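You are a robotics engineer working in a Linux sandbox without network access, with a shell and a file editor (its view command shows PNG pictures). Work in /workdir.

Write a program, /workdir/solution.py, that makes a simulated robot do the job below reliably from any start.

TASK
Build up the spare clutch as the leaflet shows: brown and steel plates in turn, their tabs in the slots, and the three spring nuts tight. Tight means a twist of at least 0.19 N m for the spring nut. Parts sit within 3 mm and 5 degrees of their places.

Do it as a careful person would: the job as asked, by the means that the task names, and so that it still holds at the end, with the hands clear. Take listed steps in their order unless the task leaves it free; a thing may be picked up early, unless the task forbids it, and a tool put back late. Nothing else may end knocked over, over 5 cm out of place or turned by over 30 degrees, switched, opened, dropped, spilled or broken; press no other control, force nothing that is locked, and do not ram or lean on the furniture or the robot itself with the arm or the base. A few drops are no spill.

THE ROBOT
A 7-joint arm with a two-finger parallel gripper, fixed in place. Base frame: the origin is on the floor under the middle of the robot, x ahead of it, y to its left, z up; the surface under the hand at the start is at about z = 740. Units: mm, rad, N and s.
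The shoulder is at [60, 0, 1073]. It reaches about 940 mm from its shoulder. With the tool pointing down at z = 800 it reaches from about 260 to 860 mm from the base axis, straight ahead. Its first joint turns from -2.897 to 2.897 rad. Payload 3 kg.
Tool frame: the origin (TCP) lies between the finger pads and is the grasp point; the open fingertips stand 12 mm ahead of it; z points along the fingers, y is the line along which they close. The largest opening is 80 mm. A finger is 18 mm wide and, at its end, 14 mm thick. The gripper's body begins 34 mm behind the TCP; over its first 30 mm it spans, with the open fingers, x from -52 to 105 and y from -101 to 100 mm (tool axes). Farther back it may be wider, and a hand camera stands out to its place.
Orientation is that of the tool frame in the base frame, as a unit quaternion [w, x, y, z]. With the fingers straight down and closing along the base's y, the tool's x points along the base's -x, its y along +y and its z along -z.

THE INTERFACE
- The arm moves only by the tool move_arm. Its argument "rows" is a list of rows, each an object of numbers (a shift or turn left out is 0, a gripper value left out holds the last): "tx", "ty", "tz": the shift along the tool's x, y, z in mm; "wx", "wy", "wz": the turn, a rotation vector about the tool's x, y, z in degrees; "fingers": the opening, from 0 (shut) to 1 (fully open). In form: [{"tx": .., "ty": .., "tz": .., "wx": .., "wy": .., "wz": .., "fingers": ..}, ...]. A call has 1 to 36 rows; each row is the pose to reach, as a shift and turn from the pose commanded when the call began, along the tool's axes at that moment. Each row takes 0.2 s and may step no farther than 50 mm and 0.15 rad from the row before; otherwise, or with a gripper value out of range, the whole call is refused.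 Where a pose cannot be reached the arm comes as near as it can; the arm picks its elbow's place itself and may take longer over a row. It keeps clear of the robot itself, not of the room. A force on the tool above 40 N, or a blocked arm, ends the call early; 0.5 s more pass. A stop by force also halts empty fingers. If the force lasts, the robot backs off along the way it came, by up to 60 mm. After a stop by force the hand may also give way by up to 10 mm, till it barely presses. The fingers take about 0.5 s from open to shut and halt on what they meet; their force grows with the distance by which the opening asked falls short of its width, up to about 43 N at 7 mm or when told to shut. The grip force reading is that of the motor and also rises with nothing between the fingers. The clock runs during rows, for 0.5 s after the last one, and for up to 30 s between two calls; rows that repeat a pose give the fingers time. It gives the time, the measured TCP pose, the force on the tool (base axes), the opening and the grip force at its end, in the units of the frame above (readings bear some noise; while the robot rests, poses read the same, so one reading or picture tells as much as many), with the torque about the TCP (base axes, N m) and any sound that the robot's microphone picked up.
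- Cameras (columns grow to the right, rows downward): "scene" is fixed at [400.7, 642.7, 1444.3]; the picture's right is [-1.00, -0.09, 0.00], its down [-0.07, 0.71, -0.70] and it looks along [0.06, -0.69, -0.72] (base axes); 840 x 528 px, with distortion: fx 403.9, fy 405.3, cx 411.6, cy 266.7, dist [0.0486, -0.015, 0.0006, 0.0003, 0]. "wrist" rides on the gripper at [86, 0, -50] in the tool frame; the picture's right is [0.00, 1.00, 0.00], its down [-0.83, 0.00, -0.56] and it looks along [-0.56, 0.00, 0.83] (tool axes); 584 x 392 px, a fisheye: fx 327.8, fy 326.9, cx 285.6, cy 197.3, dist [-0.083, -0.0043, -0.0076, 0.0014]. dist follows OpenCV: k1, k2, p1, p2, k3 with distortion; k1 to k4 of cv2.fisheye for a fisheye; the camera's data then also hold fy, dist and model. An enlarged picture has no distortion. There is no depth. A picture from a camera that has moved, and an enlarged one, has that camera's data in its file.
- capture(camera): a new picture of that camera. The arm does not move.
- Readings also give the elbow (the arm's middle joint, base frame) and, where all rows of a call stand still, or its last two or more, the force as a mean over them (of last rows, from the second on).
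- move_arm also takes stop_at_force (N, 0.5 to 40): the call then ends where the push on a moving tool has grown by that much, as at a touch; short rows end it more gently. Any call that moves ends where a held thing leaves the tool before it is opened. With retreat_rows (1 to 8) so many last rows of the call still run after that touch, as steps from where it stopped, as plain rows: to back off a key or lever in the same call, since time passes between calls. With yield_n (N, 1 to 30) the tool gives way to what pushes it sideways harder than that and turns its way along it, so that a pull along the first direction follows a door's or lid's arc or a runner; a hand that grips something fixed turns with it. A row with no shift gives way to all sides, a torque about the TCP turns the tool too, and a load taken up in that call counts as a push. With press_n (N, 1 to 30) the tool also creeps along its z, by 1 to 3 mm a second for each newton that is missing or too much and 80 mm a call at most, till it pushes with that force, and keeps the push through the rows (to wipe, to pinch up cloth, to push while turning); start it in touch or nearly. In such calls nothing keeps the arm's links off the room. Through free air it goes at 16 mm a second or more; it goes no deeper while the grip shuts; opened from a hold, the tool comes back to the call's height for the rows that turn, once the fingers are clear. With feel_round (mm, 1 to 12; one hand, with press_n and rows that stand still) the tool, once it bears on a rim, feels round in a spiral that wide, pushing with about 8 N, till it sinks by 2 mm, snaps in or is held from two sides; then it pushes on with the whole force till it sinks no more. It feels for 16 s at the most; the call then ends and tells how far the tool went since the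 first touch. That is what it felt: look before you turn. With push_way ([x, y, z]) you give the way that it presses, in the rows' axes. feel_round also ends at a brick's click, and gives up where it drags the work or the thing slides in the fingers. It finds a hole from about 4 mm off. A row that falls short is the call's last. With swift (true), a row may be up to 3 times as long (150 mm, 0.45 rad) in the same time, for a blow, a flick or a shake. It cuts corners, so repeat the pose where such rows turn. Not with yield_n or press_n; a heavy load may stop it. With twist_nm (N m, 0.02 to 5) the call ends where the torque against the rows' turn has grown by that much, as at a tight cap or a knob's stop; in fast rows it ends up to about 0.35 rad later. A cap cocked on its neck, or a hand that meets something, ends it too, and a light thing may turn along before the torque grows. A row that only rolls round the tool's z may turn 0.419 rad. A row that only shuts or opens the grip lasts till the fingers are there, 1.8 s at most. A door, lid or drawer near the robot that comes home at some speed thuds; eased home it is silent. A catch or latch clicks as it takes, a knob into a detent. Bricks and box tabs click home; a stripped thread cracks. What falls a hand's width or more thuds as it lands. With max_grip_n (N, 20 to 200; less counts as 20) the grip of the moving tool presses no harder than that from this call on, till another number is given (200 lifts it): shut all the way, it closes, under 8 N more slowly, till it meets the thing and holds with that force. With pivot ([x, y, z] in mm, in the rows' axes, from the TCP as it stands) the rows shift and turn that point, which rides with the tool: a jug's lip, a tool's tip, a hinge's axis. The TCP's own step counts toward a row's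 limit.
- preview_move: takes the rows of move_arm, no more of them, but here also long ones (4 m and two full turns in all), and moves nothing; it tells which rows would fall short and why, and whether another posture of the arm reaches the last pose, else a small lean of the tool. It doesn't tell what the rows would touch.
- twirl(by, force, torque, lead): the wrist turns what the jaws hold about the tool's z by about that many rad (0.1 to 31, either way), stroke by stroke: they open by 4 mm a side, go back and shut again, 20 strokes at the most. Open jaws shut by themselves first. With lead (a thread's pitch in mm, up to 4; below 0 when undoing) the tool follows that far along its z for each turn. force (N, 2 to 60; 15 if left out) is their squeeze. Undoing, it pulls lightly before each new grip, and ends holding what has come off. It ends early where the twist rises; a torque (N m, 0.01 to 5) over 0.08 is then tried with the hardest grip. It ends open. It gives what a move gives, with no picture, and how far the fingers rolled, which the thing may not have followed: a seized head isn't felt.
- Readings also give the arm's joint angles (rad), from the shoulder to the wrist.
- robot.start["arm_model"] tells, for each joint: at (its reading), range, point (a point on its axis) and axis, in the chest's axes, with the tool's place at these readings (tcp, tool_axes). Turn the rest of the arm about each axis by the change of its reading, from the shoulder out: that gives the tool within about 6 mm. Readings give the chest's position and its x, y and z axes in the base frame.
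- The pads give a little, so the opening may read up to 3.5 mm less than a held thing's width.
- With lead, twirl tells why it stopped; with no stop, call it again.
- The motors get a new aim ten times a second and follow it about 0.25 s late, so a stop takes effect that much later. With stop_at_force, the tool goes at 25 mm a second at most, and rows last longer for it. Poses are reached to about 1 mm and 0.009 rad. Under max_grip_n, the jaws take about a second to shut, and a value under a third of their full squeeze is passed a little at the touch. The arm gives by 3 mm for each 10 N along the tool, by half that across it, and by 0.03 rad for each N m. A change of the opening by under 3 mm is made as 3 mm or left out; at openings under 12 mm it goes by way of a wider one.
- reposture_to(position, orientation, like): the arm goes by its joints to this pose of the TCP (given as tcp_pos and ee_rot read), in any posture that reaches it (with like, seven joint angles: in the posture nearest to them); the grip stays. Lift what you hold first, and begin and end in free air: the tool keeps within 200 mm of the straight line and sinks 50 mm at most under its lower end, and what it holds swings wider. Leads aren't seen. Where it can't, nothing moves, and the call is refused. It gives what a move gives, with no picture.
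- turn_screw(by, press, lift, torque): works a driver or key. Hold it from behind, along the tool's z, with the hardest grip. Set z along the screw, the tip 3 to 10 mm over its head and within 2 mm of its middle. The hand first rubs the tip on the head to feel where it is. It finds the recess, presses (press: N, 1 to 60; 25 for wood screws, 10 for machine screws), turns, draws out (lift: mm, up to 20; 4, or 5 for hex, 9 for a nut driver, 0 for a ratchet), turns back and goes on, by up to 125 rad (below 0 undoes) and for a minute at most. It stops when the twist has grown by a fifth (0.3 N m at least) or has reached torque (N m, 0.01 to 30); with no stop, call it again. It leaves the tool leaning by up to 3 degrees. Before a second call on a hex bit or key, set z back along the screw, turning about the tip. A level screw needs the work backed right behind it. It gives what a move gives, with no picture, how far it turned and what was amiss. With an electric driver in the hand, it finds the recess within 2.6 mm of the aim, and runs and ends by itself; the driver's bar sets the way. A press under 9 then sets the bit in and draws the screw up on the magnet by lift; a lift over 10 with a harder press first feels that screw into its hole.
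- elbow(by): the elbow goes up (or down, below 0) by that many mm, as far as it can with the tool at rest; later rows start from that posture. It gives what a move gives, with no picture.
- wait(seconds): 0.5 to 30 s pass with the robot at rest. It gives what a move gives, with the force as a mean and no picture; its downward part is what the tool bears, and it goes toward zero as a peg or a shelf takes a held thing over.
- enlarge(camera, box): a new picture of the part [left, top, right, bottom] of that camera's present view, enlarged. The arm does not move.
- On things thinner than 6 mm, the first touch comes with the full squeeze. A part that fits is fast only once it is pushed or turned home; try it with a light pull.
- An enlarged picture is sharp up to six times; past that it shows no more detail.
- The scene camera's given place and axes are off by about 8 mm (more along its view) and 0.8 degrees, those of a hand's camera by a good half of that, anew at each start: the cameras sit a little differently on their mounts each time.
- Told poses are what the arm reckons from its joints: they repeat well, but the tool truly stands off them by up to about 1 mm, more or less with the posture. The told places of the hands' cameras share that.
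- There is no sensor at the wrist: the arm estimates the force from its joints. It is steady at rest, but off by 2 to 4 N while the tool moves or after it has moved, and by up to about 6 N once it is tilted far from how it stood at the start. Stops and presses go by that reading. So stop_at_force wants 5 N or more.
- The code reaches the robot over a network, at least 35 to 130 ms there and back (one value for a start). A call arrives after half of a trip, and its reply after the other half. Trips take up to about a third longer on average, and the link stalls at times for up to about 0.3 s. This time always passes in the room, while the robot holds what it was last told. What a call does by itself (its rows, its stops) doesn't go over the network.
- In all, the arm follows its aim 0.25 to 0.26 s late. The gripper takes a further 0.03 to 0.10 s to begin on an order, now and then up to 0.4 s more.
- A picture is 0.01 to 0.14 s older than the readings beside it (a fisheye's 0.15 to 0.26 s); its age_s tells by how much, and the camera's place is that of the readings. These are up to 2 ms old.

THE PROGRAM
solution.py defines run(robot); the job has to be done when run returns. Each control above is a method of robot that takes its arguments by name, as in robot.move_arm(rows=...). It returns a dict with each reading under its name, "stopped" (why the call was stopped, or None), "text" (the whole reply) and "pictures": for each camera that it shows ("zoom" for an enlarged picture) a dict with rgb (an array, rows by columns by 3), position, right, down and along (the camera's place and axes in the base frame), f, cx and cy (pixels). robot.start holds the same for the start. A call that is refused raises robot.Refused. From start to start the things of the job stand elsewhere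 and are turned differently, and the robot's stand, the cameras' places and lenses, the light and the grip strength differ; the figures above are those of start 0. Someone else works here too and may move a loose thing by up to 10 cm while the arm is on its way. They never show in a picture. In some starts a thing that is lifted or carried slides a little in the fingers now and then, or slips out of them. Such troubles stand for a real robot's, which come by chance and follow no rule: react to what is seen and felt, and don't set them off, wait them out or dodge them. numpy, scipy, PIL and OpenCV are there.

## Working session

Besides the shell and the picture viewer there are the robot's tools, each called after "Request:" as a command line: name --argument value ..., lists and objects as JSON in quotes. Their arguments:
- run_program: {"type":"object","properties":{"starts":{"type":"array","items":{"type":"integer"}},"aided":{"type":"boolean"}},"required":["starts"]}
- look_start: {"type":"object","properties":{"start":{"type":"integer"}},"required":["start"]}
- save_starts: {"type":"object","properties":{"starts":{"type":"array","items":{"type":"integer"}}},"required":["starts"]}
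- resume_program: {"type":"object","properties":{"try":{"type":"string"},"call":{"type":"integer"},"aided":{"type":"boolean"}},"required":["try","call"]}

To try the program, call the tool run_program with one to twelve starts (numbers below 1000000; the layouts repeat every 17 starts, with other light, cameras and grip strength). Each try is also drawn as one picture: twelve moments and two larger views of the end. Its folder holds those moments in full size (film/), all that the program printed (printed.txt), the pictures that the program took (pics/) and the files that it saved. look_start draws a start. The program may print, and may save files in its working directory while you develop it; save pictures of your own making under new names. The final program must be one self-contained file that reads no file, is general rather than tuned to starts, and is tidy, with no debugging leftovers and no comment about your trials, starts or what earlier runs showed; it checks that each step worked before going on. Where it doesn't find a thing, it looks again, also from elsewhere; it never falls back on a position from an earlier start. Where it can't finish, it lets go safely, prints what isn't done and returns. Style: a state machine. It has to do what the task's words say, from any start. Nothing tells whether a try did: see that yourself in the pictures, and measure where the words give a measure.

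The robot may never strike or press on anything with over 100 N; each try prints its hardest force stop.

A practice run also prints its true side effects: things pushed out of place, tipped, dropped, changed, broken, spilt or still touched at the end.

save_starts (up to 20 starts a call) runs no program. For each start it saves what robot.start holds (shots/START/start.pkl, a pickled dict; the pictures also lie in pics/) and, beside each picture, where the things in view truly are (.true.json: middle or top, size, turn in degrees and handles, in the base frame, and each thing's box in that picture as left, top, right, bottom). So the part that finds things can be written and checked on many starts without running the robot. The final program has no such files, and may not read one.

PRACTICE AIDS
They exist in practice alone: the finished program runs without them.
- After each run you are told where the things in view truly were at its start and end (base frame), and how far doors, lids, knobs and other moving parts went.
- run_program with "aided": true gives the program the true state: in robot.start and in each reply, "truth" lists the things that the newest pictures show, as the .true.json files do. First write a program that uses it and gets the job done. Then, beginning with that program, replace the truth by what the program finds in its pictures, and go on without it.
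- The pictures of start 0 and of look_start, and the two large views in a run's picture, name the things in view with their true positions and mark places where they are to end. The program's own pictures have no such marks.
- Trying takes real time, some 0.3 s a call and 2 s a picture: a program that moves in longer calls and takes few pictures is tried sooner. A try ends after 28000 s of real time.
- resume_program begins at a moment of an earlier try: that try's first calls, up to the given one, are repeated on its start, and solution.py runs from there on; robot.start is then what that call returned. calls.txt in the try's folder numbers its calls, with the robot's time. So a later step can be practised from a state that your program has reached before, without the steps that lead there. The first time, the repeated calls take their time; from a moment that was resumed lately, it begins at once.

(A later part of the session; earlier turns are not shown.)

```bash
cd /workdir; cat src/40_vision.py src/45_calib.py src/52_parts.py src/55_terrain.py
```

```text
# ----------------------------------------------------------------------------------------------
# Pictures
# ----------------------------------------------------------------------------------------------

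# Colours as (log red/green, log blue/green) under neutral light.
GREEN, WOOD, BLUE = (-0.34, -0.18), (0.17, -0.35), (-0.31, 0.29)


def camera_pose(picture):
    axes = np.array([picture["right"], picture["down"], picture["along"]]).T
    return pose(picture["position"], Rotation.from_matrix(axes).as_matrix())


def lens_project(lens, local):
    """The pixels of points given in the camera's own frame."""
    k = lens.get("dist")
    if lens.get("model") == "fisheye":
        radius = np.hypot(local[..., 0], local[..., 1]) + 1e-9
        angle = np.arctan2(radius, local[..., 2])
        scale = angle * np.polyval([k[3], k[2], k[1], k[0], 1.0], angle ** 2) / radius
    else:
        scale = 1.0 / np.maximum(local[..., 2], 1e-3)
        if k is not None:
            square = np.minimum((local[..., 0] ** 2 + local[..., 1] ** 2) * scale ** 2, 3.0)
            scale = scale * (1.0 + k[0] * square + k[1] * square ** 2)
    return local[..., :2] * scale[..., None] * (lens["f"], lens.get("fy", lens["f"])) + (lens["cx"], lens["cy"])


def sample(image, pixels):
    pixels = np.clip(pixels, -1e4, 1e4).astype(np.float32)
    return cv2.remap(image, pixels[..., 0], pixels[..., 1], cv2.INTER_LINEAR, borderMode=cv2.BORDER_REPLICATE)


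def chroma(rgb):
    logs = np.log(rgb + 4.0)
    return np.stack([logs[..., 0] - logs[..., 1], logs[..., 2] - logs[..., 1]], axis=-1)


def likeness(colours, colour, spread=0.12):
    return np.exp(-0.5 * (((colours - colour) / spread) ** 2).sum(axis=-1))


def hand_hides(local, gap):
    """Which of these points, given in the tool's frame, lie within the fingers or the hand."""
    x, y, z = abs(local[..., 0]), abs(local[..., 1]) - gap / 2, local[..., 2]
    flare = np.clip(-6.0 - z, 0.0, 19.0) * 0.65
    finger = (x < 9.6 + flare / 7) & (y > -1.6) & (y < 14.8 + flare) & (z < FINGERTIP + 0.5)
    return finger | (x < 25) & (z < -33)


class Grid:
    """A square of cells on a level plane; columns run along x and rows along y."""

    def __init__(self, centre, half, cell):
        self.cell, self.z = cell, centre[2]
        self.count = 2 * math.ceil(half / cell) + 1
        self.corner = np.array(centre[:2], float) - cell * (self.count // 2)

    def point(self, column, row):
        return np.stack(np.broadcast_arrays(self.corner[0] + self.cell * column, self.corner[1] + self.cell * row,
                                            self.z), axis=-1)

    def points(self):
        return self.point(*np.meshgrid(np.arange(self.count), np.arange(self.count)))


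class View:
    """A picture with the camera's pose, and for the hand's camera the tool's pose and opening."""

    def __init__(self, picture, camera, tool=None, gap=None, cast=(0.0, 0.0)):
        self.lens = {key: value for key, value in picture.items() if key != "rgb"}
        self.rgb = np.asarray(picture["rgb"], np.float32)
        self.camera, self.tool, self.gap, self.cast = camera, tool, gap, np.array(cast)
        self.tones = cv2.GaussianBlur(16.0 * np.sqrt(self.rgb), (0, 0), 0.7)
        grain = np.median(np.linalg.norm(self.tones[::3, 2::3] - self.tones[::3, 1:-1:3], axis=-1))
        self.contrast = max(4.0, 2.5 * grain)

    def redness(self):
        red = chroma(cv2.GaussianBlur(self.rgb, (0, 0), 0.7))[..., 0] - np.float32(self.cast[0])
        return 30.0 * np.tanh((cv2.GaussianBlur(red, (0, 0), 0.7)[..., None] - 0.58) / 0.12) * np.ones(3, np.float32)

    @property
    def eye(self):
        return self.camera[:3, 3]

    def project(self, points):
        return lens_project(self.lens, (points - self.eye) @ self.camera[:3, :3])

    def pixels_per_mm(self, point):
        local = (point - self.eye) @ self.camera[:3, :3]
        return self.lens["f"] / math.sqrt(abs(local[2]) * np.linalg.norm(local))

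    def shows(self, points, margin=4):
        """Which points lie within the picture and not behind the hand."""
        height, width = self.rgb.shape[:2]
        pixels = self.project(points)
        shown = (pixels > margin).all(axis=-1) & (pixels < (width - 1 - margin, height - 1 - margin)).all(axis=-1)
        shown &= (points - self.eye) @ self.camera[:3, 2] > 1.0
        if self.tool is not None:
            eye = apply(inverse(self.tool), self.eye)
            ray = apply(inverse(self.tool), points) - eye
            for x in (9.5, 5.0, 0.0, -5.0, -9.5):
                share = (x - eye[0]) / np.minimum(ray[..., 0], -1e-6)
                shown &= (share > 1.0) | ~hand_hides(eye + ray * share[..., None], self.gap)
        return shown

    def flatten(self, image, grid):
        """The image as it falls on the grid's plane, and which cells the picture shows."""
        points = grid.points()
        blur = 0.45 * grid.cell * self.pixels_per_mm(points[grid.count // 2, grid.count // 2])
        if blur > 0.6:
            image = cv2.GaussianBlur(image, (0, 0), blur)
        return sample(image, self.project(points)), self.shows(points)

    def covered(self, grid, points, margin):
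        """The cells of the grid that lie, to within the margin, behind one of these points."""
        mask = np.zeros((grid.count, grid.count), np.uint8)
        cells = np.rint((self.onto_plane(points, grid.z)[:, :2] - grid.corner) / grid.cell).astype(int)
        cells = cells[((cells >= 0) & (cells < grid.count)).all(axis=1)]
        mask[cells[:, 1], cells[:, 0]] = 1
        return cv2.dilate(mask, np.ones((3, 3)), iterations=round(margin / grid.cell)) > 0

    def colours(self, grid):
        rgb, shown = self.flatten(self.rgb, grid)
        return chroma(rgb) - self.cast, shown

    def colours_at(self, points):
        return chroma(sample(cv2.blur(self.rgb, (3, 3)), self.project(points)[None])[0]) - self.cast

    def middle(self, z):
        """The point at this height that lies in the middle of the picture."""
        height, width = self.rgb.shape[:2]
        ray = ((width / 2 - self.lens["cx"]) / self.lens["f"], (height / 2 - self.lens["cy"]) / self.lens["f"], 1.0)
        return self.onto_plane(apply(self.camera, ray), z)

    def onto_plane(self, points, z):
        rays = points - self.eye
        return self.eye + rays * ((z - self.eye[2]) / rays[..., 2:])

    def balance(self):
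        """Takes the colour cast from the green of the table."""
        colours = chroma(cv2.blur(self.rgb, (5, 5))[::3, ::3]).reshape(-1, 2)
        green = np.array(GREEN) + (0.05, -0.08)
        for reach in (0.2, 0.14, 0.1, 0.07):
            near = np.linalg.norm(colours - green, axis=1) < reach
            if near.sum() < 300:
                return
            green = np.median(colours[near], axis=0)
        self.cast = green - GREEN


def visible_edges(shape, frame, view, cover=None):
    """The points and directions of the edges that the view shows of a shape at this pose.
    `cover` tells which points of the room lie within other things that may hide it."""
    edges = shape.seen_from(apply(inverse(frame), view.eye))
    points, directions = apply(frame, edges[:, :3]), edges[:, 3:] @ frame[:3, :3].T
    shown = view.shows(points)
    if cover is not None:
        steps = np.r_[0.8, 1.5, np.arange(2.5, 70.0, 1.5)]
        shown &= ~cover(points[:, None] + unit(view.eye - points)[:, None] * steps[:, None]).any(axis=1)
    return points[shown], directions[shown]


def search(shape, view, frames, reach, cell, keep=1, known=()):
    """Slides the shape, from each of these poses, up to `reach` along x and y over the picture and
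    scores how well the picture's edges, but for those of the `known` things, run along the shape's.
    Gives the best (score, pose) pairs."""
    centre = frames[0][:3, 3]
    half = math.ceil(1.3 * shape.radius / cell) + 2
    grid = Grid(centre, reach + half * cell, cell)
    tones, shown = view.flatten(shape.tones(view), grid)
    for thing in known:
        points, directions = visible_edges(thing.shape, thing.frame, view)
        shown &= ~view.covered(grid, np.vstack([points + step * directions for step in np.arange(-2, 2.1, 0.5)]), cell)
    dx, dy = cv2.Sobel(tones, -1, 1, 0, scale=0.25), cv2.Sobel(tones, -1, 0, 1, scale=0.25)
    energy = (dx * dx + dy * dy).sum(axis=-1) + (1.5 * view.contrast) ** 2
    field = np.dstack([(dy * dy - dx * dx).sum(axis=-1), -2 * (dx * dy).sum(axis=-1)]) / energy[..., None]
    field = cv2.GaussianBlur((field * shown[..., None]).astype(np.float32), (0, 0), 0.7)
    found = []
    for frame in frames:
        edges = shape.seen_from(apply(inverse(frame), view.eye))
        points = apply(frame, edges[:, :3])
        flat = view.onto_plane(points, grid.z)
        along = view.onto_plane(points + 0.1 * edges[:, 3:] @ frame[:3, :3].T, grid.z) - flat
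        double = 2 * np.arctan2(along[:, 1], along[:, 0])
        cells = np.clip(np.round((flat - centre)[:, :2] / cell).astype(int) + half, 0, 2 * half)
        template = np.zeros((2 * half + 1, 2 * half + 1, 2), np.float32)
        np.add.at(template, (cells[:, 1], cells[:, 0]), np.c_[np.cos(double), np.sin(double)] / len(cells))
        scores = cv2.matchTemplate(field, template, cv2.TM_CCORR)
        row, column = np.unravel_index(scores.argmax(), scores.shape)
        found.append((float(scores.max()), shifted(frame, grid.point(column + half, row + half) - centre)))
    return sorted(found, key=lambda pair: -pair[0])[:keep]


def nearest_edges(view, tones, points, directions, spread):
    """For each edge sample, the picture's edge next to it: its offset along the sample's normal in
    pixels, how clear it is (0 to 1), and the normals."""
    pixels = view.project(points)
    along = unit(view.project(points + 0.1 * directions) - pixels)
    normals = np.c_[-along[:, 1], along[:, 0]]
    offsets = np.arange(-int(2.5 * spread) - 3, int(2.5 * spread) + 3.1, 0.5)
    across = pixels[:, None] + normals[:, None] * offsets[:, None]
    profile = sum(sample(tones, across + along[:, None] * step) for step in (-2, -1, 0, 1, 2)) / 5
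    slope = np.linalg.norm(profile[:, 2:] - profile[:, :-2], axis=2)
    before, peak, after, offsets = slope[:, :-2], slope[:, 1:-1], slope[:, 2:], offsets[2:-2]
    merit = (peak >= before) * (peak > after) * peak ** 2 / (peak ** 2 + view.contrast ** 2)
    merit = merit * np.exp(-0.5 * (offsets / spread) ** 2)
    best = np.arange(len(points)), merit.argmax(axis=1)
    bend = np.minimum(before[best] - 2 * peak[best] + after[best], -1e-6)
    return offsets[best[1]] + np.clip(0.25 * (before[best] - after[best]) / bend, -0.5, 0.5), merit[best], normals


def refine(shape, views, frame, slack, spreads=(1.5, 1.0, 0.7, 0.5, 0.3, 0.2), cover=None, axes=None):
    """Fits the shape's edges to the pictures, starting from `frame`. `slack` says how far the pose
    is expected to be off, along and about `axes` (the base's, if not given); `spreads` how far from
    each edge to look, round by round. Gives the pose and the share of edges that were found."""
    axes = np.eye(3) if axes is None else axes
    total, quality = np.zeros(6), 0.0
    for index, spread in enumerate(list(spreads) + [spreads[-1]]):
        if index % 3 == 0:
            local = [(apply(inverse(frame), points), directions @ frame[:3, :3])
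                     for points, directions in (visible_edges(shape, frame, view, cover) for view in views)]
        normal_matrix = np.diag(1.0 / np.square(slack))
        gradient, merits = -normal_matrix @ total, []
        for view, (points, directions) in zip(views, local):
            if len(points) < 8:
                continue
            points = apply(frame, points)
            pixels = max(1.0, spread * view.pixels_per_mm(frame[:3, 3]))
            offsets, merit, normals = nearest_edges(view, shape.tones(view), points, directions @ frame[:3, :3].T, pixels)
            slopes = np.stack([((view.project(points + 0.01 * axis) - view.project(points)) * normals).sum(axis=1)
                               for axis in axes.T], axis=1) / 0.01
            jacobian = np.c_[slopes, np.radians(np.cross((points - frame[:3, 3]) @ axes, slopes))]
            weights = merit / (2.0 + 0.5 * pixels) ** 2
            normal_matrix += jacobian.T @ (jacobian * weights[:, None])
            gradient += jacobian.T @ (offsets * weights)
            merits.append(merit)
        if not merits:
            return frame, 0.0
        step = np.linalg.solve(normal_matrix, gradient)
        total += step
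        frame = pose(frame[:3, 3] + axes @ step[:3], turn(*(axes @ step[3:])) @ frame[:3, :3])
        quality = float(np.concatenate(merits).mean())
    return frame, quality


class Eye:
    """The hand's camera and its pose on the tool."""

    def __init__(self, robot, arm):
        self.robot, self.arm = robot, arm
        picture = robot.start["pictures"]["wrist"]
        self.lens = {key: value for key, value in picture.items() if key != "rgb"}
        self.size = np.array(picture["rgb"].shape[1::-1])
        self.mount = inverse(arm.pose) @ camera_pose(picture)
        self.cast = np.zeros(2)

    def view_of(self, picture):
        return View(picture, self.arm.pose @ self.mount, self.arm.pose, self.arm.gap, self.cast)

    def whole(self):
        return self.view_of(self.robot.capture(camera="wrist")["pictures"]["wrist"])

    def zoom(self, centre, radius):
        """An enlarged picture of the ball of this radius about a point."""
        local = apply(inverse(self.arm.pose @ self.mount), centre)
        middle = np.clip(lens_project(self.lens, local), 20, self.size - 20)
        half = max(48.0, self.lens["f"] * math.atan(radius / np.linalg.norm(local)))
        box = np.r_[np.maximum(middle - half, 0), np.minimum(middle + half, self.size - 1)]
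        reply = self.robot.enlarge(camera="wrist", box=[int(round(value)) for value in box])
        return self.view_of(reply["pictures"]["zoom"])

    def aimed_at(self, point, distance, yaw, pitch=0.0, rise=0.0):
        """The tool pose at which the camera sees the point from that far, `rise` degrees above the
        middle of its picture."""
        rotation = hand_rotation(yaw, pitch)
        ray = rotation @ self.mount[:3, :3] @ turn(x=rise) @ UP
        return pose(point - distance * ray - rotation @ self.mount[:3, 3], rotation)


def meeting_point(rays):
    """The point nearest to some lines of sight, each from an eye through a point; if they run alike,
    near the first of these points."""
    matrix, vector = 0.002 * np.eye(3), 0.002 * rays[0][1]
    for eye, point in rays:
        across = np.eye(3) - np.outer(unit(point - eye), unit(point - eye))
        matrix, vector = matrix + across, vector + across @ point
    return np.linalg.solve(matrix, vector)


def locate(shape, views, frames, reach, cell, slack, tries=3, cover=None):
    """Searches the first view from these poses, and fits the best few finds to all views. Gives the
    best pose and its quality."""
    fits = []
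    for _, frame in search(shape, views[0], frames, reach, cell, tries):
        rays = [(view.eye, search(shape, view, [frame], 6 * cell if view is views[0] else 10, cell)[0][1][:3, 3])
                for view in views]
        fits.append(refine(shape, views, pose(meeting_point(rays), frame[:3, :3]), slack, cover=cover))
    return max(fits, key=lambda pair: pair[1])


def calibrate(sightings, fingers, mount):
    """The camera's pose on the tool and the basket's pose in the room. `fingers` is the tool's pose as
    the camera saw it, `sightings` are pairs of a tool pose and the basket's pose as the camera saw it
    from there. Also gives each sighting's misfit."""
    first = sightings[0][0] @ mount @ sightings[0][1]
    marks = np.array([polar(50.0, angle, 15.0) for angle in (0, 90, 180, 270)])
    tips = np.array([(5.0, 49.0, -2.0), (5.0, -49.0, -2.0)])

    def unpack(values):
        return (mount @ pose(values[:3], turn(*values[3:6])),
                pose(first[:3, 3] + values[6:9], turn(z=heading(first[:, 0]) + values[9])))

    def misfits(values):
        camera, basket = unpack(values)
        return np.array([apply(tool @ camera @ seen, marks) - apply(basket, marks) for tool, seen in sightings])

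    def residuals(values):
        misfit = misfits(values)
        offsets = misfit.mean(axis=1, keepdims=True)
        return np.r_[offsets.ravel() / 0.35, (misfit - offsets).ravel() / 0.25, values[:3] / 6.0, values[3:6] / 0.6,
                     (apply(unpack(values)[0] @ fingers, tips) - tips).ravel() / 0.1]

    values = optimize.least_squares(residuals, np.zeros(10), loss="soft_l1").x
    return (*unpack(values), np.linalg.norm(misfits(values), axis=-1).mean(axis=1))


# ----------------------------------------------------------------------------------------------
# Finding the loose things
# ----------------------------------------------------------------------------------------------

class Looks:
    """How a kind of thing shows from above: its colour and the spread of that, the radii between
    which it has that colour, the tilts at which it may lie, and the turns about its axis that differ."""

    def __init__(self, colour, spread, radii, tilts, spins):
        self.colour, self.spread, self.radii, self.tilts, self.spins = colour, spread, radii, tilts, spins


LEAST_QUALITY = 0.42
METAL = (0.0, -0.02), (0.11, 0.14)
LOOKS = {
    DRIVER: Looks((0.2, -0.95), (0.14, 0.3), (0, 12), (87.6,), (0,)),
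    COVER: Looks(*METAL, (0, 50), (0, 15), range(0, 120, 5)),
    BROWN: Looks((0.45, -0.47), (0.07, 0.12), (39, 50), (0, 15), range(0, 60, 3)),
    STEEL: Looks(*METAL, (39, 50), (0,), range(0, 60, 3)),
    PUSHER: Looks((0.23, -0.9), (0.13, 0.25), (0, 7), (0, 46, 90, 135, 180), (0,)),
    SPRING: Looks((1.15, -0.1), (0.4, 0.22), (0, 7), (0, 30, 60, 90), (0,)),
    NUT: Looks(*METAL, (0, 7), (0, 35, 70, 105, 140, 180), range(0, 60, 12))}


def is_small(shape):
    return shape.radius < 20


def resting_poses(shape, ground, tilt, step=None, spins=None):
    """The poses in which the shape may lie at this tilt on this point of the ground."""
    lean = turn(y=tilt)
    height = -(shape.edges[:, :3] @ lean[2]).min()
    yaws = (0,) if tilt % 180 == 0 else range(0, 360, step or (3 if shape is DRIVER else 20 if is_small(shape) else 60))
    return [pose(ground + height * UP, turn(z=yaw) @ lean @ turn(z=spin - yaw))
            for yaw in yaws for spin in spins or LOOKS[shape].spins]


def flipped(frame):
    return frame @ pose(rotation=turn(x=180))


def right_colour(shape, frame, views, cover=None):
    """The plates' rims are much alike: tells whether this one is brown if, and only if, it should be."""
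    if shape not in (BROWN, STEEL, COVER):
        return True
    face = Shape("face", [arc(radius, 3.5, 60) for radius in (41, 45, 49)])
    brown = [likeness(view.colours_at(points), LOOKS[BROWN].colour, (0.12, 0.2)) > 0.3
             for view in views for points in visible_edges(face, frame, view, cover)[:1] if len(points)]
    if VERBOSE and brown: print('      brown', shape.name, np.concatenate(brown).mean().round(2))  # DEV
    return bool(brown) and (np.concatenate(brown).mean() > 0.4) == (shape is BROWN)


def best_fit(shape, views, fits, cover=None):
    """Of these pairs of a pose and its quality, the one that accounts for most edges."""
    def merit(fit):
        return (fit[1] - 0.4) * sum(len(visible_edges(shape, fit[0], view, cover)[0]) for view in views)

    fits = [(frame, quality * right_colour(shape, frame, views, cover)) for frame, quality in fits]
    frame, quality = max(fits, key=merit)
    if shape is PUSHER:
        frame, quality = max((frame, quality), refine(shape, views, flipped(frame), (1, 1, 1, 3, 3, 3), cover=cover), key=merit)
    return flipped(frame) if shape is SPRING and tilt_of(frame) > 90 else frame, quality


def identify(shape, views, ground, reach, cover=None, likely=None):
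    """Finds how the shape lies near this point of the ground. Gives the pose and its quality."""
    cell = 0.4 if is_small(shape) else 1.0
    slack = (4, 4, 4) + ((3, 3, 3) if shape is DRIVER else (15, 15, 15))
    guesses = [resting_poses(shape, ground, tilt) for tilt in LOOKS[shape].tilts] + [[likely]] * (likely is not None)
    return best_fit(shape, views, [locate(shape, views, frames, reach, cell, slack, 2, cover) for frames in guesses], cover)


def colour_spots(shape, view, grid, free):
    """Where the free cells of the grid have the shape's colour: pairs of a score (0 to 1) and a point."""
    looks = LOOKS[shape]
    colours, shown = view.colours(grid)
    match = likeness(colours, looks.colour, looks.spread) * shown * free
    inner, outer = np.array(looks.radii) / grid.cell
    scores = ring_mean(match, inner, outer) - ring_mean(match, 1.2 * outer + 4, 1.2 * outer + 8)
    if inner > 0:
        scores -= 0.7 * ring_mean(match, 0, 0.8 * inner)
    rows, columns = np.nonzero((scores > 0.15) & (scores == ndimage.maximum_filter(scores, int(2 * outer))))
    return list(zip(scores[rows, columns], grid.point(columns, rows)))


# ----------------------------------------------------------------------------------------------
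# Keeping the hand clear
# ----------------------------------------------------------------------------------------------

def box_points(low, high, spacing):
    """Points on the faces of a box."""
    axes = [np.linspace(a, b, math.ceil((b - a) / spacing) + 1) for a, b in zip(low, high)]
    points = np.stack(np.meshgrid(*axes), axis=-1).reshape(-1, 3)
    return points[((points == low) | (points == high)).any(axis=1)]


def finger_points():
    """One finger, with y counted from its pad."""
    points = np.vstack([box_points((-9, 0, -6), (9, 14.2, FINGERTIP), 2.0), box_points((-9, 0, -34), (9, 14.2, -6), 3.5)])
    flare = np.clip(-6.0 - points[:, 2], 0.0, 19.0) / 19.0
    return points * np.c_[1 + flare / 6, 1 + flare * 0.85, np.ones(len(points))]


def body_points():
    """The hand's body, its fittings, the camera and the wrist, all with some mm to spare."""
    camera = box_points((-18, -20, -33), (18, 20, 3), 5.0) @ turn(y=-34).T + (85, 0, -56)
    wrist = [arc(radius, z, count)[:, :3] for radius, count, levels in ((50, 40, range(-100, -165, -8)),
                                                                        (100, 60, range(-150, -300, -12)))
             for z in levels]
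    return np.vstack([box_points((-23, -104, -45), (23, 104, -31), 4.0), box_points((-32, -104, -105), (32, 104, -45), 7.0),
                      box_points((-56, -20, -83), (-28, 20, -40), 4.0), box_points((28, -16, -96), (85, 16, -66), 6.0),
                      camera] + wrist)


FINGER_POINTS, BODY_POINTS = finger_points(), body_points()


@functools.lru_cache(maxsize=32)
def hand_points(gap, narrow=None):
    """The hand with its fingers at this opening, or at all openings from `narrow` to it."""
    gaps = [gap] if narrow is None else [gap, narrow]
    return np.vstack([(FINGER_POINTS + (0, value / 2, 0)) * (1, side, 1) for value in gaps for side in (1, -1)]
                     + [BODY_POINTS])


HAND_CORNERS = hand_points(0.0)[spatial.ConvexHull(hand_points(0.0)).vertices]


class Terrain:
    """The height of everything over the table, in cells of a millimetre, with walls at its back and
    sides. Whatever is above it can rise straight up."""

    MARGINS = (0, 1, 2, 4, 8, 16)
    WALL_HEIGHT = 3000.0

    def __init__(self, table, things):
        self.frame = table.frame @ pose((-table.half[0] - 60, -table.half[1], 0))
        heights = np.full((int(2 * table.half[0]) + 60, int(2 * table.half[1])), table.height, np.float32)
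        self.layers = [heights]
        for thing in things:
            points = thing.skin()
            np.maximum.at(heights, self.cells(points), points[:, 2].astype(np.float32))
        for step in np.diff(self.MARGINS):
            self.layers.append(cv2.dilate(self.layers[-1], disc(step)))
        for layer in self.layers:
            layer[-8:] = layer[:, :8] = layer[:, -8:] = self.WALL_HEIGHT

    def cells(self, points):
        local = np.rint((points - self.frame[:3, 3]) @ self.frame[:3, :2]).astype(int)
        return tuple(np.moveaxis(np.clip(local, 0, np.array(self.layers[0].shape) - 1), -1, 0))

    def height(self, points, margin=0):
        """The highest thing within the margin of each point."""
        return self.layers[self.MARGINS.index(margin)][self.cells(np.asarray(points))]

    def buries(self, points):
        return points[..., 2] < self.height(points) - 0.8

    def lift(self, points, margin=0):
        """How far the points have to rise to be above everything within the margin."""
        return float((self.height(points, margin) - points[:, 2]).max())

    def room(self, points, above=0.6):
        """How far these points could all move sideways without touching anything; -1 if they do touch."""
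        cells, room = self.cells(points), -1
        for margin, layer in zip(self.MARGINS, self.layers):
            if (points[:, 2] < layer[cells] + above).any():
                break
            room = margin
        return room

    def in_sight(self, eye, points):
        """The share of the points that nothing hides from the eye."""
        rays = points[:, None] + unit(eye - points)[:, None] * np.arange(2.0, 130.0, 2.0)[:, None]
        return 1.0 - self.buries(rays).any(axis=1).mean()

    def level_spots(self, radius, step=15):
        """Points round which the ground is level for this radius."""
        kernel = disc(math.ceil(radius / step))
        heights = self.layers[self.MARGINS.index(8)][::step, ::step]
        rows, columns = np.nonzero(cv2.dilate(heights, kernel) - cv2.erode(heights, kernel) < 1.5)
        points = apply(self.frame, np.c_[step * rows, step * columns, np.zeros(len(rows))])
        return np.c_[points[:, :2], self.height(points)]


@functools.lru_cache(maxsize=4)
def terrain_of(table, *things):
    return Terrain(table, things)
```

```bash
cd /workdir; cat src/57_find.py src/60_bench.py src/65_setup.py src/70_plan.py
```

```text
def find_loose(views, table, fixed, wanted, masked):
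    """Looks for as many things of each shape as are wanted, the large ones first. `fixed` are the
    things known to stand on the table; in front of the `masked` ones it does not look."""
    grids = [Grid(view.middle(table.height + 17), 200, 1.5) for view in views]
    free, found = [table.inset(grid.points()) > 8 for grid in grids], []

    def mask(things):
        for thing in things:
            points = thing.skin()
            for view, grid, cells in zip(views, grids, free):
                cells &= ~view.covered(grid, points, 3.0)

    mask(masked)
    for shape in (shape for shape in LOOKS if wanted[shape] > 0):
        terrain = terrain_of(table, *fixed, *found)
        spots = [(score, point, index) for index, view in enumerate(views)
                 for score, point in colour_spots(shape, view, grids[index], free[index])
                 if terrain.height(point, 4) < table.height + 60]
        fits, tried = [], []
        for score, point, index in sorted(spots, key=lambda spot: -spot[0]):
            seen = [views[index].onto_plane(thing.position, point[2]) for _, _, thing in fits]
            if any(flat_distance(point, other) < 0.4 * shape.radius + 7 for other in seen + tried):
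                continue
            if len(tried) > 3 or len(fits) >= wanted[shape] and score < 0.7 * fits[wanted[shape] - 1][0]:
                break
            ground = np.r_[point[:2], terrain.height(point + polar(LOOKS[shape].radii[0], 45))]
            others = sorted((view for view in views if view is not views[index] and view.shows(point, 25)),
                            key=lambda view: flat_distance(view.eye, point))
            frame, quality = identify(shape, [views[index]] + others[:2], ground, 30 if shape is DRIVER else 12,
                                      terrain.buries)
            thing = Thing(shape, frame)
            if VERBOSE: print('   spot', shape.name, round(score, 2), point.round(), len(others), 'q', round(quality, 2), frame[:3, 3].round(1), round(tilt_of(frame)), round(terrain.lift(thing.skin(7), 1), 1))  # DEV
            if quality < LEAST_QUALITY or abs(terrain.lift(thing.skin(7), 1)) > 20:
                tried.append(point)
            elif all(np.linalg.norm(thing.position - other.position) > 10 for _, _, other in fits):
                fits.append((score, quality, thing))
        things = [thing for _, _, thing in sorted(fits, key=lambda fit: -fit[0] - 2 * fit[1])[:wanted[shape]]]
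        mask(things)
        found += things
    return found


def find_in_basket(shape, views, built, terrain, phantoms):
    """Looks for a part that lies in, on or against the things that are built up, the basket first."""
    small, cover = is_small(shape), within(built)
    reach, cell, step, tilts = (80, 0.5, 16, LOOKS[shape].tilts) if small else (110, 1.0, 6, (0, 12, 24, 38, 52))
    fits = []
    for view, height in itertools.product(views[:2], range(round(BASE_TOP), 42, step)):
        ground = built[0].position + height * UP
        frames = [frame for tilt in tilts for frame in resting_poses(shape, ground, tilt, 30, None if small else (0,))]
        for _, frame in search(shape, view, frames, reach, cell, 2, built + phantoms):
            frames = [frame @ pose(rotation=turn(z=spin)) for spin in LOOKS[shape].spins]
            frame, quality = locate(shape, sorted(views, key=lambda other: other is not view), frames, 3, cell,
                                    (4, 4, 4, 10, 10, 10), 1, cover)
            skin = Thing(shape, frame).skin(7)
            taken = any(thing.shape is shape and math.dist(thing.position, frame[:3, 3]) < 2.5 for thing in built + phantoms)
            if VERBOSE: print('   rummage', height, round(quality, 2), frame[:3, 3].round(1), round(tilt_of(frame)), cover(skin).mean().round(2), round(terrain.lift(skin, 1), 1), taken)  # DEV
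            if cover(skin).mean() < 0.2 and terrain.lift(skin, 1) > -4 and not taken:
                fits.append((frame, quality))
    frame, quality = best_fit(shape, views, fits, cover) if fits else (None, 0.0)
    if fits: debug('rummage', views, [(shape, frame)], quality, cover)  # DEV
    return Thing(shape, frame) if quality > LEAST_QUALITY else None


# ----------------------------------------------------------------------------------------------
# The bench: what is known of it, and moving and looking about on it
# ----------------------------------------------------------------------------------------------

CRUISE = 55.0           # the least height over the table of anything that moves from place to place


class Bench:
    def __init__(self, robot):
        self.robot = robot
        self.arm = Arm(robot)
        self.eye = Eye(robot, self.arm)
        self.reaches, self.bearing = self.arm.kinematics.reaches, self.arm.kinematics.bearing
        self.table = self.basket = self.leaflet = self.plate_board = self.spring_board = None
        self.loose = []         # the parts that lie about, and the nut driver
        self.fitted = []        # the parts in the basket, in the leaflet's order
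        self.held = None        # the part in the hand, with its pose in the tool's frame
        self.held_width = 0.0

    def things(self):
        return [self.basket, self.leaflet, self.plate_board, self.spring_board] + self.loose + self.fitted

    def terrain(self, *without):
        return terrain_of(self.table, *(thing for thing in self.things() if thing not in without))

    def put_basket(self, frame):
        """Notes the basket's new pose; what is fitted goes with it."""
        move = frame @ inverse(self.basket.frame)
        self.basket, self.fitted = Thing(BASKET, frame), [Thing(thing.shape, move @ thing.frame) for thing in self.fitted]

    def carried_points(self, gap=None):
        points = hand_points(self.arm.gap, gap)
        return points if self.held is None else np.vstack([points, self.held.skin(5)])

    def travel(self, goal, gap=None):
        """Rises clear, goes across low over whatever stands in the way, and comes down at the goal.
        Where the leaflet or a wall is in the way, it keeps to the table's front."""
        terrain, points, table = self.terrain(), self.carried_points(gap), self.table
        start, detour = self.arm.pose, []
        for frame in (start, goal):
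            x, y, z = apply(inverse(table.frame), frame[:3, 3])
            inner = (min(x, -110.0), np.clip(y, 260 - table.half[1], table.half[1] - 260), z)
            detour.append(pose(apply(table.frame, inner), frame[:3, :3]))
        for route in ([goal], detour + [goal]):
            frames = [start]
            for stop in route:
                frames += self.arm.path(frames[-1], stop, 30.0)
            clouds = (apply(frame, points) for frame in frames)
            lifts = [max(terrain.lift(cloud, 16) + 10, table.height + CRUISE - cloud[:, 2].min()) for cloud in clouds]
            if max(lifts) < 220:
                break
        else:
            raise Setback("there is no free way")
        heights = np.array([frame[2, 3] for frame in frames])
        apart = np.abs(np.subtract.outer(range(len(frames)), range(len(frames))))
        clear = (heights + lifts - 25.0 * np.maximum(apart - 1, 0)).max(axis=1)
        frames = [raised(frame, max(0.0, lift)) for frame, lift in zip(frames, clear - heights)]
        self.arm.run(self.arm.path(start, frames[0], 25.0) + frames[1:] + self.arm.path(frames[-1], goal, 25.0), gap)

    def viewpoint(self, point, distance, slant, yaw=None, avoid=(), target=None):
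        """A tool pose from which the camera sees the point from about that far, looking `slant` degrees
        off the vertical, near this yaw and well apart from the camera places to avoid."""
        terrain = self.terrain(target)
        hand = self.carried_points()
        spots = point + np.array([polar(5.0, angle) for angle in (0, 90, 180, 270)])
        yaw = self.bearing(point) if yaw is None else yaw
        options = []
        for swing, extra, stretch in itertools.product(range(-150, 181, 30), (0, 12, 24), (1.0, 1.25, 1.5)):
            rise = np.clip(34.0 - slant - extra, -6.0, 12.0)
            frame = self.eye.aimed_at(point, distance * stretch, yaw + swing, 34.0 - slant - extra - rise, rise)
            eye = apply(frame, self.eye.mount[:3, 3])
            sameness = sum(max(0.0, 36.0 - angle_between(eye - point, other - point)) for other in avoid)
            options.append((abs(swing) / 60 + extra / 8 + 8 * (stretch - 1) + sameness / 4, frame, eye))
        best = (np.inf, None)
        for cost, frame, eye in sorted(options, key=lambda option: option[0]):
            if cost < best[0] and terrain.room(apply(frame, hand), 12.0) >= 8:
                cost += 12 * (1 - terrain.in_sight(eye, spots))
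                if cost < best[0] and self.reaches(frame):
                    best = (cost, frame)
        if best[1] is None:
            raise Setback("there is no place to look from")
        return best[1]

    def look(self, point, radius, distance=150.0, slant=25.0, **options):
        """Goes where the camera sees the point well, and takes an enlarged picture."""
        self.travel(self.viewpoint(point, distance, slant, **options))
        return self.eye.zoom(point, radius)


def first_sight(bench):
    """Roughly where the basket stands: from the first pictures, else from new ones with the hand turned."""
    robot, arm, eye = bench.robot, bench.arm, bench.eye
    scene, wrist = (robot.start["pictures"][camera] for camera in ("scene", "wrist"))
    views = [View(scene, camera_pose(scene)), eye.view_of(wrist)]
    for swing in (0, 60, -60, 120, None):
        for view in views:
            view.balance()
        score, centre = max((spot_basket(view) for view in views), key=lambda pair: pair[0])
        if score > 0.12:
            return centre
        if swing is not None:
            arm.go(pose(arm.position, hand_rotation(bench.bearing(arm.position) + swing)))
            scene = robot.capture(camera="scene")["pictures"]["scene"]
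            views = [View(scene, camera_pose(scene)), eye.whole()]
    raise Setback("the basket is not to be seen")


def sight_fingers(bench):
    """The tool's pose as the camera sees it, and the quality of that fit."""
    arm = bench.arm
    view = bench.eye.zoom(apply(arm.pose, (0, 0, 2)), 72.0)
    from_above = pose(rotation=turn_onto(arm.position - view.eye, -UP))
    view.camera, view.tool = from_above @ view.camera, None
    frames = [raised(from_above @ arm.pose, height) for height in sorted(range(-26, 27), key=abs)]
    frame, quality = locate(fingers_shape(arm.gap), [view], frames, 20, 0.4, (3, 3, 3, 0.5, 0.5, 0.5), 6)
    return inverse(view.camera) @ frame, quality


def calibrate_eye(bench, centre):
    """Finds the basket and the camera's true place on the hand, from several sides of the basket."""
    arm, eye = bench.arm, bench.eye
    bearing = bench.bearing(centre)
    arm.go(raised(arm.pose, max(0.0, 1000 - arm.position[2])), gap=FULL_GAP)
    for swing in (0, 40, -40):
        arm.go(eye.aimed_at(centre + 10 * UP, 300, bearing + swing, 5, 8))
        fingers, quality = sight_fingers(bench)
        if quality > 0.7:
            break
    else:
        raise Setback("the fingers are not to be made out")
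    eye.mount = pose(-eye.mount[:3, :3] @ fingers[:3, 3], eye.mount[:3, :3])
    view = eye.whole()
    view.balance()
    eye.cast = view.cast
    score, centre = spot_basket(view)
    if score < 0.08:
        raise Setback("the basket is not where it seemed to be")
    aim, sightings = centre + 10 * UP, []
    frames = [pose(centre, turn(z=yaw)) for yaw in range(0, 360, 3)]
    for swing, pitch in ((0, 5), (-80, 15), (0, -15), (80, 15), (40, 0), (-40, 0), (-60, 10), (60, 10)):
        goal = eye.aimed_at(aim, 210, bearing + swing, pitch, 8)
        if not bench.reaches(goal):
            continue
        arm.go(goal)
        view = eye.zoom(aim, 95)
        frame, quality = locate(BASKET, [view], frames, 30, 1.0, (5, 5, 5, 1, 1, 3), 4)
        if quality > 0.55:
            frames = [pose(frame[:3, 3], turn(z=heading(frame[:, 0])))]
            sightings.append((arm.pose, inverse(view.camera) @ frame))
        if len(sightings) == 4:
            mount, frame, misfits = calibrate(sightings, fingers, eye.mount)
            print('calib', mount[:3, 3], turn_vector(inverse(eye.mount) @ mount), frame[:3, 3], heading(frame[:, 0]), misfits)  # DEV
            if misfits.max() < 1.0:
                eye.mount, bench.basket = mount, Thing(BASKET, frame)
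                return
            del sightings[misfits.argmax()]
    raise Setback("the basket is not to be made out")


def map_bench(bench):
    """Finds the table, the boards and the leaflet from high above."""
    arm, eye, basket = bench.arm, bench.eye, bench.basket.position
    floor = basket - BASKET_FLOOR * UP
    bearing, reach = bench.bearing(basket), flat_distance(basket, arm.kinematics.shoulder)
    views = []
    for swing in (0, 27, -27):
        place = polar(0.8 * reach, bearing + swing, floor[2] + 320) + arm.kinematics.shoulder * (1, 1, 0)
        arm.go(pose(place, hand_rotation(bearing + 0.5 * swing, 0 if swing == 0 else 12)))
        views.append(eye.whole())
    bench.table = find_table(views, floor)
    (plates, plates_quality), (springs, springs_quality) = find_boards(views, bench.table)
    leaflet, leaflet_quality = find_leaflet(views[0], bench.table)
    print('map', bench.table.half, plates[:3, 3], plates_quality, springs[:3, 3], springs_quality, leaflet[:3, 3], leaflet_quality)  # DEV
    if min(plates_quality, springs_quality, leaflet_quality) < 0.5:
        raise Setback("the boards or the leaflet are not to be made out")
    bench.plate_board, bench.spring_board = Thing(PLATE_BOARD, plates), Thing(SPRING_BOARD, springs)
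    bench.leaflet = Thing(LEAFLET, leaflet)


def lattice(bench, centre, offsets):
    """Points round a centre, row by row to and fro."""
    return [centre + bench.table.frame[:3, :3] @ (x, y, 0)
            for index, x in enumerate(offsets) for y in offsets[::1 if index % 2 else -1]]


def look_over(bench, points):
    """Pictures from above of the table round these points, or as near them as the hand can come."""
    views = []
    for point in points:
        for inward in (0, 50, 100):
            aim = point + inward * unit((bench.arm.kinematics.shoulder - point) * (1, 1, 0))
            aim[2] = min(bench.terrain().height(aim), bench.table.height + 60)
            try:
                frame = bench.viewpoint(aim, 270, 5)
            except Setback:
                continue
            bench.travel(frame, FULL_GAP)
            views.append(bench.eye.zoom(aim, 125 + inward / 2))
            break
    return views


def missing(bench):
    """How many things of each shape are not known to be anywhere."""
    known = bench.loose + bench.fitted + [bench.held] * (bench.held is not None)
    return collections.Counter([DRIVER] + [step.shape for step in STEPS]) - collections.Counter(t.shape for t in known)
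< truncated lines 271-275 >
...asket, bench.leaflet, *bench.loose, *phantoms]
    bench.loose += find_loose(views, bench.table, bench.things(), missing(bench), masked)
    print('   stock', [(t.shape.name, t.position.round().tolist(), round(tilt_of(t.frame))) for t in bench.loose])  # DEV


def find_basket_again(bench):
    """Finds the basket from high above after it has been moved."""
    arm, eye, old = bench.arm, bench.eye, bench.basket.frame
    arm.go(raised(arm.pose, max(0.0, old[2, 3] + 150 - arm.position[2])))
    bench.travel(bench.viewpoint(old[:3, 3], 340, 10))
    score, centre = spot_basket(eye.whole())
    if score < 0.08:
        raise BasketLost("the basket is not to be seen")
    bench.put_basket(pose(np.r_[centre[:2], old[2, 3]], old[:3, :3]))
    views = []
    for _ in range(2):
        views.append(bench.look(bench.basket.position + 15 * UP, 100, 240, 20, avoid=[view.eye for view in views]))
    frames = [bench.basket.frame @ pose(rotation=turn(z=yaw)) for yaw in range(-60, 61, 3)]
    frame, quality = locate(BASKET, views, frames, 30, 1.0, (5, 5, 1, 0.1, 0.1, 3), 4, within(bench.fitted))
    if quality < 0.45:
        raise BasketLost("the basket is not to be made out")
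    bench.put_basket(pose(frame[:3, 3], turn(z=heading(frame[:, 0]))))


# ----------------------------------------------------------------------------------------------
# Choosing how to take a part and how to put it down
# ----------------------------------------------------------------------------------------------

RING_MIDDLE = (RING_INNER + RING_OUTER) / 2
STACK = 12.2
SPRING_FOOT = STACK + COVER_THICKNESS
THREAD_START, NUT_SEAT = 40.0, SPRING_FOOT + 2 * SPRING_HALF

# The leaflet's steps: each part and its seat in the basket's frame.
STEPS = ([Thing(PUSHER, pose((BOSS_TOP + HEAD_HALF) * UP))]
         + [Thing(shape, pose(height * UP)) for shape, height in
            ((BROWN, -0.3), (STEEL, 2.5), (BROWN, 4.3), (STEEL, 7.3), (BROWN, 9.2), (COVER, STACK))]
         + [Thing(SPRING, pose(stud + (SPRING_FOOT + SPRING_HALF) * UP)) for stud in STUDS]
         + [Thing(NUT, pose(stud + THREAD_START * UP)) for stud in STUDS])

RINGS = (BROWN, STEEL)
GRIP_SYMMETRY = {BROWN: 60, STEEL: 60, COVER: 120, PUSHER: 15, SPRING: 15, NUT: 60}
SEAT_SYMMETRY = {**GRIP_SYMMETRY, NUT: 15}
RESTING_TILTS = {BROWN: (0,), STEEL: (0,), COVER: (0,), PUSHER: (46, 90, 180), SPRING: (0, 90), NUT: (0, 105, 180)}
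ROOM_COST = {-1: math.inf, 0: 6.0, 1: 3.0, 2: 1.2, 4: 0.3, 8: 0.0, 16: 0.0}
RELEASE = 8.0           # by how much the fingers open to let go
NUDGE = 32              # how far a part that cannot be gripped is pushed


class Grip:
    """A way to take a part: the tool's pose in the part's frame, the part's width between the pads, the
    opening with which to come, and how awkward all that is."""

    def __init__(self, tool, width, opening, cost):
        self.tool, self.width, self.opening, self.cost = tool, width, opening, cost
        self.slant = angle_between(tool[:3, 2], -UP)


def pinches_flange(tool):
    """Whether pads at this pose in the nut's frame would close on its flange rather than its flats."""
    chord = np.outer(np.linspace(-7, 7, 15), np.cross(tool[:3, 1], UP))
    x, _, z = apply(inverse(tool), np.vstack([chord, chord + FLANGE_TOP * UP])).T
    return bool(((abs(x) < 10.2) & (z < FINGERTIP + 1.2)).any())


def grip_places(shape):
    """Where a part can be taken: a frame on it with y along the closing line, the part's width there,
    the angles at which the hand may stand about that line, and how awkward the place is."""
    if shape in RINGS:
        return [(pose(polar(RING_MIDDLE, 30 + aside), turn(z=30 + aside + side)), RING_OUTER - RING_INNER,
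                 range(-20, 21, 10), abs(aside) / 10) for aside in (0, -10, 10) for side in (90, -90)]
    if shape is COVER:
        return [(pose(12.5 * UP, turn(z=spin)), 2 * KNOB_RADIUS, range(-40, 41, 10), 0.0) for spin in range(0, 120, 15)]
    all_round, (bottom, top) = range(-180, 180, 10), {PUSHER: (STEM_END, HEAD_HALF), NUT: (0, NUT_TOP),
                                                      SPRING: (-SPRING_HALF, SPRING_HALF)}[shape]
    places = [(pose((top + bottom) / 2 * UP, turn(x=side)), top - bottom, range(0, GRIP_SYMMETRY[shape], 15), 3.0)
              for side in (90, -90)]
    if shape is NUT:
        places += [(pose(height * UP, turn(z=spin)), HEX_FLATS, range(-40, 41, 10) if spin else all_round, abs(spin) / 8 + cost)
                   for spin in (0, -12, 12, -24, 24) for height, cost in ((7.0, 0.0), (9.5, 2.0))]
        return places + [(pose(FLANGE_TOP / 2 * UP, turn(z=spin)), 2 * FLANGE_RADIUS, all_round, 3.0)
                         for spin in range(0, 60, 15)]
    radius, shift = (HEAD_RADIUS, 2.5) if shape is PUSHER else (SPRING_RADIUS, 4.5)
    across = [slant for slant in all_round if 45 < abs(slant) < 135]
    return places + [(pose(height * UP, turn(z=spin)), 2 * radius, across if spin else all_round, cost + spin ** 2 / 60)
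                     for height, cost in ((0, 0.0), (shift, 1.5), (-shift, 1.5)) for spin in (0, -6, 6, -13, 13)]


@functools.cache
def grips_of(shape):
    """The grips on a part, for one of the turns about its axis that are alike."""
    offsets, depths = (0, -3, 3, -5.5, 5.5), {3.5: 0.0, 2.0: 0.8, 0.7: 5.0}
    if shape in RINGS:
        offsets, depths = (0,), {3.0: 0.0, 1.5: 2.0, -0.7: 6.0, -1.3: 10.0}
    grips = []
    for frame, width, slants, cost in grip_places(shape):
        for slant, offset, depth in itertools.product(slants, offsets, depths):
            tool = frame @ pose(rotation=hand_rotation(0, slant)) @ pose((-offset, 0, depth - FINGERTIP))
            if width != HEX_FLATS or not pinches_flange(tool):
                grips += [Grip(tool, width, width + spare, cost + extra + abs(offset) / 6 + depths[depth])
                          for spare, extra in ((14.0, 0.0), (8.0, 1.5))]
    return grips


def spins(frame, step):
    return [frame @ pose(rotation=turn(z=spin)) for spin in range(0, 360, step)]


def posture_cost(bench, tool):
    """Least for a hand that points down, with the wrist in the middle of its range."""
    pitch, roll = math.degrees(math.atan2(tool[2, 0], -tool[2, 2])), math.degrees(math.asin(np.clip(tool[2, 1], -1, 1)))
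    if not (-36 < pitch < 52 and abs(roll) < 26):
        return math.inf
    swing = wrap(heading(tool[:3, 1]) - 90 - bench.bearing(tool[:3, 3]) - YAW_MIDDLE / 2)
    return abs(pitch) / 25 + abs(roll) / 10 + abs(swing) / 150


def cheapest(options, further, feasible=lambda option: True):
    """Of pairs of a cost and an option, the feasible one that costs least with its further cost."""
    best = (math.inf, None)
    for cost, option in sorted(options, key=lambda pair: pair[0]):
        if cost >= best[0]:
            break
        cost += further(option)
        if cost < best[0] and feasible(option):
            best = (cost, option)
    return best


def plan_seating(bench, step, hold, width, near=None):
    """How to bring a part, held like this, to its seat, rather with the hand turned as in `near`: the
    cost, and the tool's pose at the seat with the height over it at which the part is let go."""
    terrain, points = bench.terrain(), hand_points(width + RELEASE, width)
    options = []
    for seat in spins(bench.basket.frame @ step.frame, SEAT_SYMMETRY[step.shape]):
        tool = seat @ inverse(hold)
        cost = posture_cost(bench, tool) + (0.0 if near is None else min(3.0, angle_between(tool[:3, 1], near[:3, 1]) / 5))
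        if cost < math.inf:
            drop = max(0.0, terrain.lift(apply(tool, points)) + 1.0)
            if drop < (28.0 if step.shape in RINGS else 2.5):
                options.append((cost + drop / 4, (tool, drop)))

    def further(option):
        cost = ROOM_COST[terrain.room(apply(raised(*option), points))]
        if step.shape is PUSHER:
            tool = raised(option[0], 8)
            cost += 4 * (1 - terrain.in_sight(apply(tool, bench.eye.mount[:3, 3]), Thing(PUSHER, tool @ hold).skin(90)))
        return cost

    return cheapest(options, further, lambda option: bench.reaches(raised(*option), raised(option[0], 60)))


def plan_laying(hold, shape, below=math.inf):
    """How to lay a part, held like this, on level ground so that it comes to rest as nearly upright as
    can be: the cost, and the hand's pitch with the tool's height over the ground."""
    part = apply(hold, shape.edges[:, :3])
    options = []
    for pitch in (0, -10, 10, -20, 20, -31, 30, 40, 47):
        upward = np.array([math.sin(math.radians(pitch)), 0.0, -math.cos(math.radians(pitch))])
        tilt = angle_between(hold[:3, 2], upward)
        tilt = min(tilt, 180 - tilt) if shape is SPRING else tilt
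        height = max(-(part @ upward).min(), 1.5 - (HAND_CORNERS @ upward).min())
        drop = height + (part @ upward).min()
        options += [(rest / 3 + abs(tilt - rest) / 5 + abs(pitch) / 40 + drop, (pitch, height))
                    for rest in RESTING_TILTS[shape] if rest < below and abs(tilt - rest) < 27 and drop < 5]
    return min(options, key=lambda pair: pair[0], default=(math.inf, None))


def plan_pick(bench, part, grips, sequel, *without):
    """The best of these grips on a part as it lies and the tool's pose for it, or None. The grips come
    as pairs with a further cost; `sequel` gives the cost of what is to follow with a grip."""
    beside, around = bench.terrain(part, *without), bench.terrain(*without)
    sequel = functools.cache(sequel)
    options = []
    for frame, (cost, grip) in itertools.product(spins(part.frame, GRIP_SYMMETRY[part.shape]), grips):
        tool = frame @ grip.tool
        if tool[2, 2] < -0.55:
            options.append((cost + grip.cost + posture_cost(bench, tool), (grip, tool)))

    def further(option):
        grip, tool = option
        room = around.room(apply(tool, hand_points(grip.opening)))
        room = room if room < 0 else min(room, beside.room(apply(tool, hand_points(grip.width))))
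        return math.inf if room < 0 else ROOM_COST[room] + sequel(grip)

    return cheapest(options, further, lambda option: bench.reaches(option[1], raised(option[1], 45)))[1]


def plan_to_fit(bench, part, step, *without):
    grips = [(grip.slant / 20, grip) for grip in grips_of(part.shape) if grip.slant < 45]
    return plan_pick(bench, part, grips, lambda grip: plan_seating(bench, step, inverse(grip.tool), grip.width)[0], *without)


def plan_to_lay(bench, part, below=math.inf, *without):
    """A grip with which the part can be laid down again so that it rests at a tilt below this."""
    costs = ((plan_laying(inverse(grip.tool), part.shape, below)[0], grip) for grip in grips_of(part.shape))
    return plan_pick(bench, part, [pair for pair in costs if pair[0] < math.inf], lambda grip: 0.0, *without)


def parking_spots(bench, shape, margin):
    """Level ground with this margin round the shape, and for a plate also the free pairs of rails."""
    terrain = bench.terrain()
    spots = terrain.level_spots(shape.radius + margin)
    spots = list(spots[bench.table.inset(spots) > shape.radius + 40])
    for board, seats in ((bench.plate_board, PLATE_SEATS), (bench.spring_board, SPRING_SEATS)):
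        rails = [apply(board.frame, (x, y, RAIL_HEIGHT)) for x, y in seats if not is_small(shape)]
        spots += [spot for spot in rails if terrain.lift(spot + shape.skin[::7] * (1, 1, 0), 8) < 1.5]
    return spots


def plan_parking(bench):
    """The tool's pose at which to lay the held part on a free and handy spot."""
    arm, held, terrain = bench.arm, bench.held, bench.terrain()
    _, laying = plan_laying(held.frame, held.shape)
    pitch, height = laying or (0, max(FINGERTIP + 1.5, held.skin()[:, 2].max()))
    hand = hand_points(arm.gap + RELEASE)
    for margin in (60, 35, 10):
        options = []
        for spot, swing in itertools.product(parking_spots(bench, held.shape, margin), range(-90, 151, 30)):
            reach = flat_distance(spot, arm.kinematics.shoulder)
            if 280 < reach < 740:
                rotation = hand_rotation(bench.bearing(spot) + swing, pitch)
                tool = pose(spot + height * UP - (rotation @ held.position) * (1, 1, 0), rotation)
                options.append((flat_distance(spot, arm.position) / 200 + abs(reach - 520) / 100 + abs(swing) / 150, tool))
        _, tool = cheapest(options, lambda tool: 0.0 if terrain.room(apply(tool, hand), 0.3) >= 4 else math.inf,
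                           lambda tool: bench.reaches(tool, raised(tool, 45)))
        if tool is not None:
            return tool
    raise Setback("there is no free spot for the %s" % held.shape.name)


def plan_nudge(bench, part):
    """How to push a part, with the fingers shut, to where there is more room for them: the tool's first
    and last pose, or None."""
    terrain, hand, body = bench.terrain(part), hand_points(0.0), part.skin(3)
    tips = hand[hand[:, 2] > 0]
    options = []
    for way, swing, pitch in itertools.product(range(0, 360, 30), range(-90, 181, 30), (0, -18, 18, -33, 36)):
        push, rotation = polar(1.0, way), hand_rotation(bench.bearing(part.position) + swing, pitch)
        behind = ((body - part.position) @ push).min() - (tips @ rotation.T @ push).max() - 3
        tool = pose(part.position + behind * push, rotation)
        goal = part.position + NUDGE * push
        crowding = terrain.height(goal + np.array([polar(25, a) for a in range(0, 360, 45)]), 8) > body[:, 2].min() + 2
        inward = flat_distance(goal, bench.arm.kinematics.shoulder) - flat_distance(part.position, bench.arm.kinematics.shoulder)
        if bench.table.inset(goal) > 80 and all(terrain.lift(body + k * push) < terrain.lift(body) + 1.5 for k in range(4, NUDGE, 4)):
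            options.append((crowding.sum() + inward / 15 + abs(pitch) / 25 + abs(swing) / 150, [tool, push]))

    def further(option):
        tool, push = option
        lift = max(terrain.lift(apply(shifted(tool, k * push), hand), 1) for k in range(0, NUDGE + 4, 6))
        option[0] = tool = raised(tool, lift + 1.0)
        overlap = body[:, 2].max() - apply(tool, tips)[:, 2].min()
        return 6.0 / overlap if overlap > 2.5 and bench.terrain().room(apply(tool, hand)) >= 1 else math.inf

    _, best = cheapest(options, further, lambda option: bench.reaches(option[0], raised(option[0], 45)))
    return best and (best[0], shifted(best[0], (NUDGE + 3) * best[1]))


def lies_on(upper, lower):
    """Whether one thing lies over another, so that the other cannot be lifted straight up."""
    if flat_distance(upper.position, lower.position) > upper.shape.radius + lower.shape.radius:
        return False
    above, below = upper.skin(3), lower.skin(3)
    distances, nearest = spatial.cKDTree(above[:, :2]).query(below[:, :2], distance_upper_bound=0.8)
    shared = np.isfinite(distances)
    return shared.sum() > 12 and np.mean(above[nearest[shared], 2] - below[shared, 2]) > 0
```

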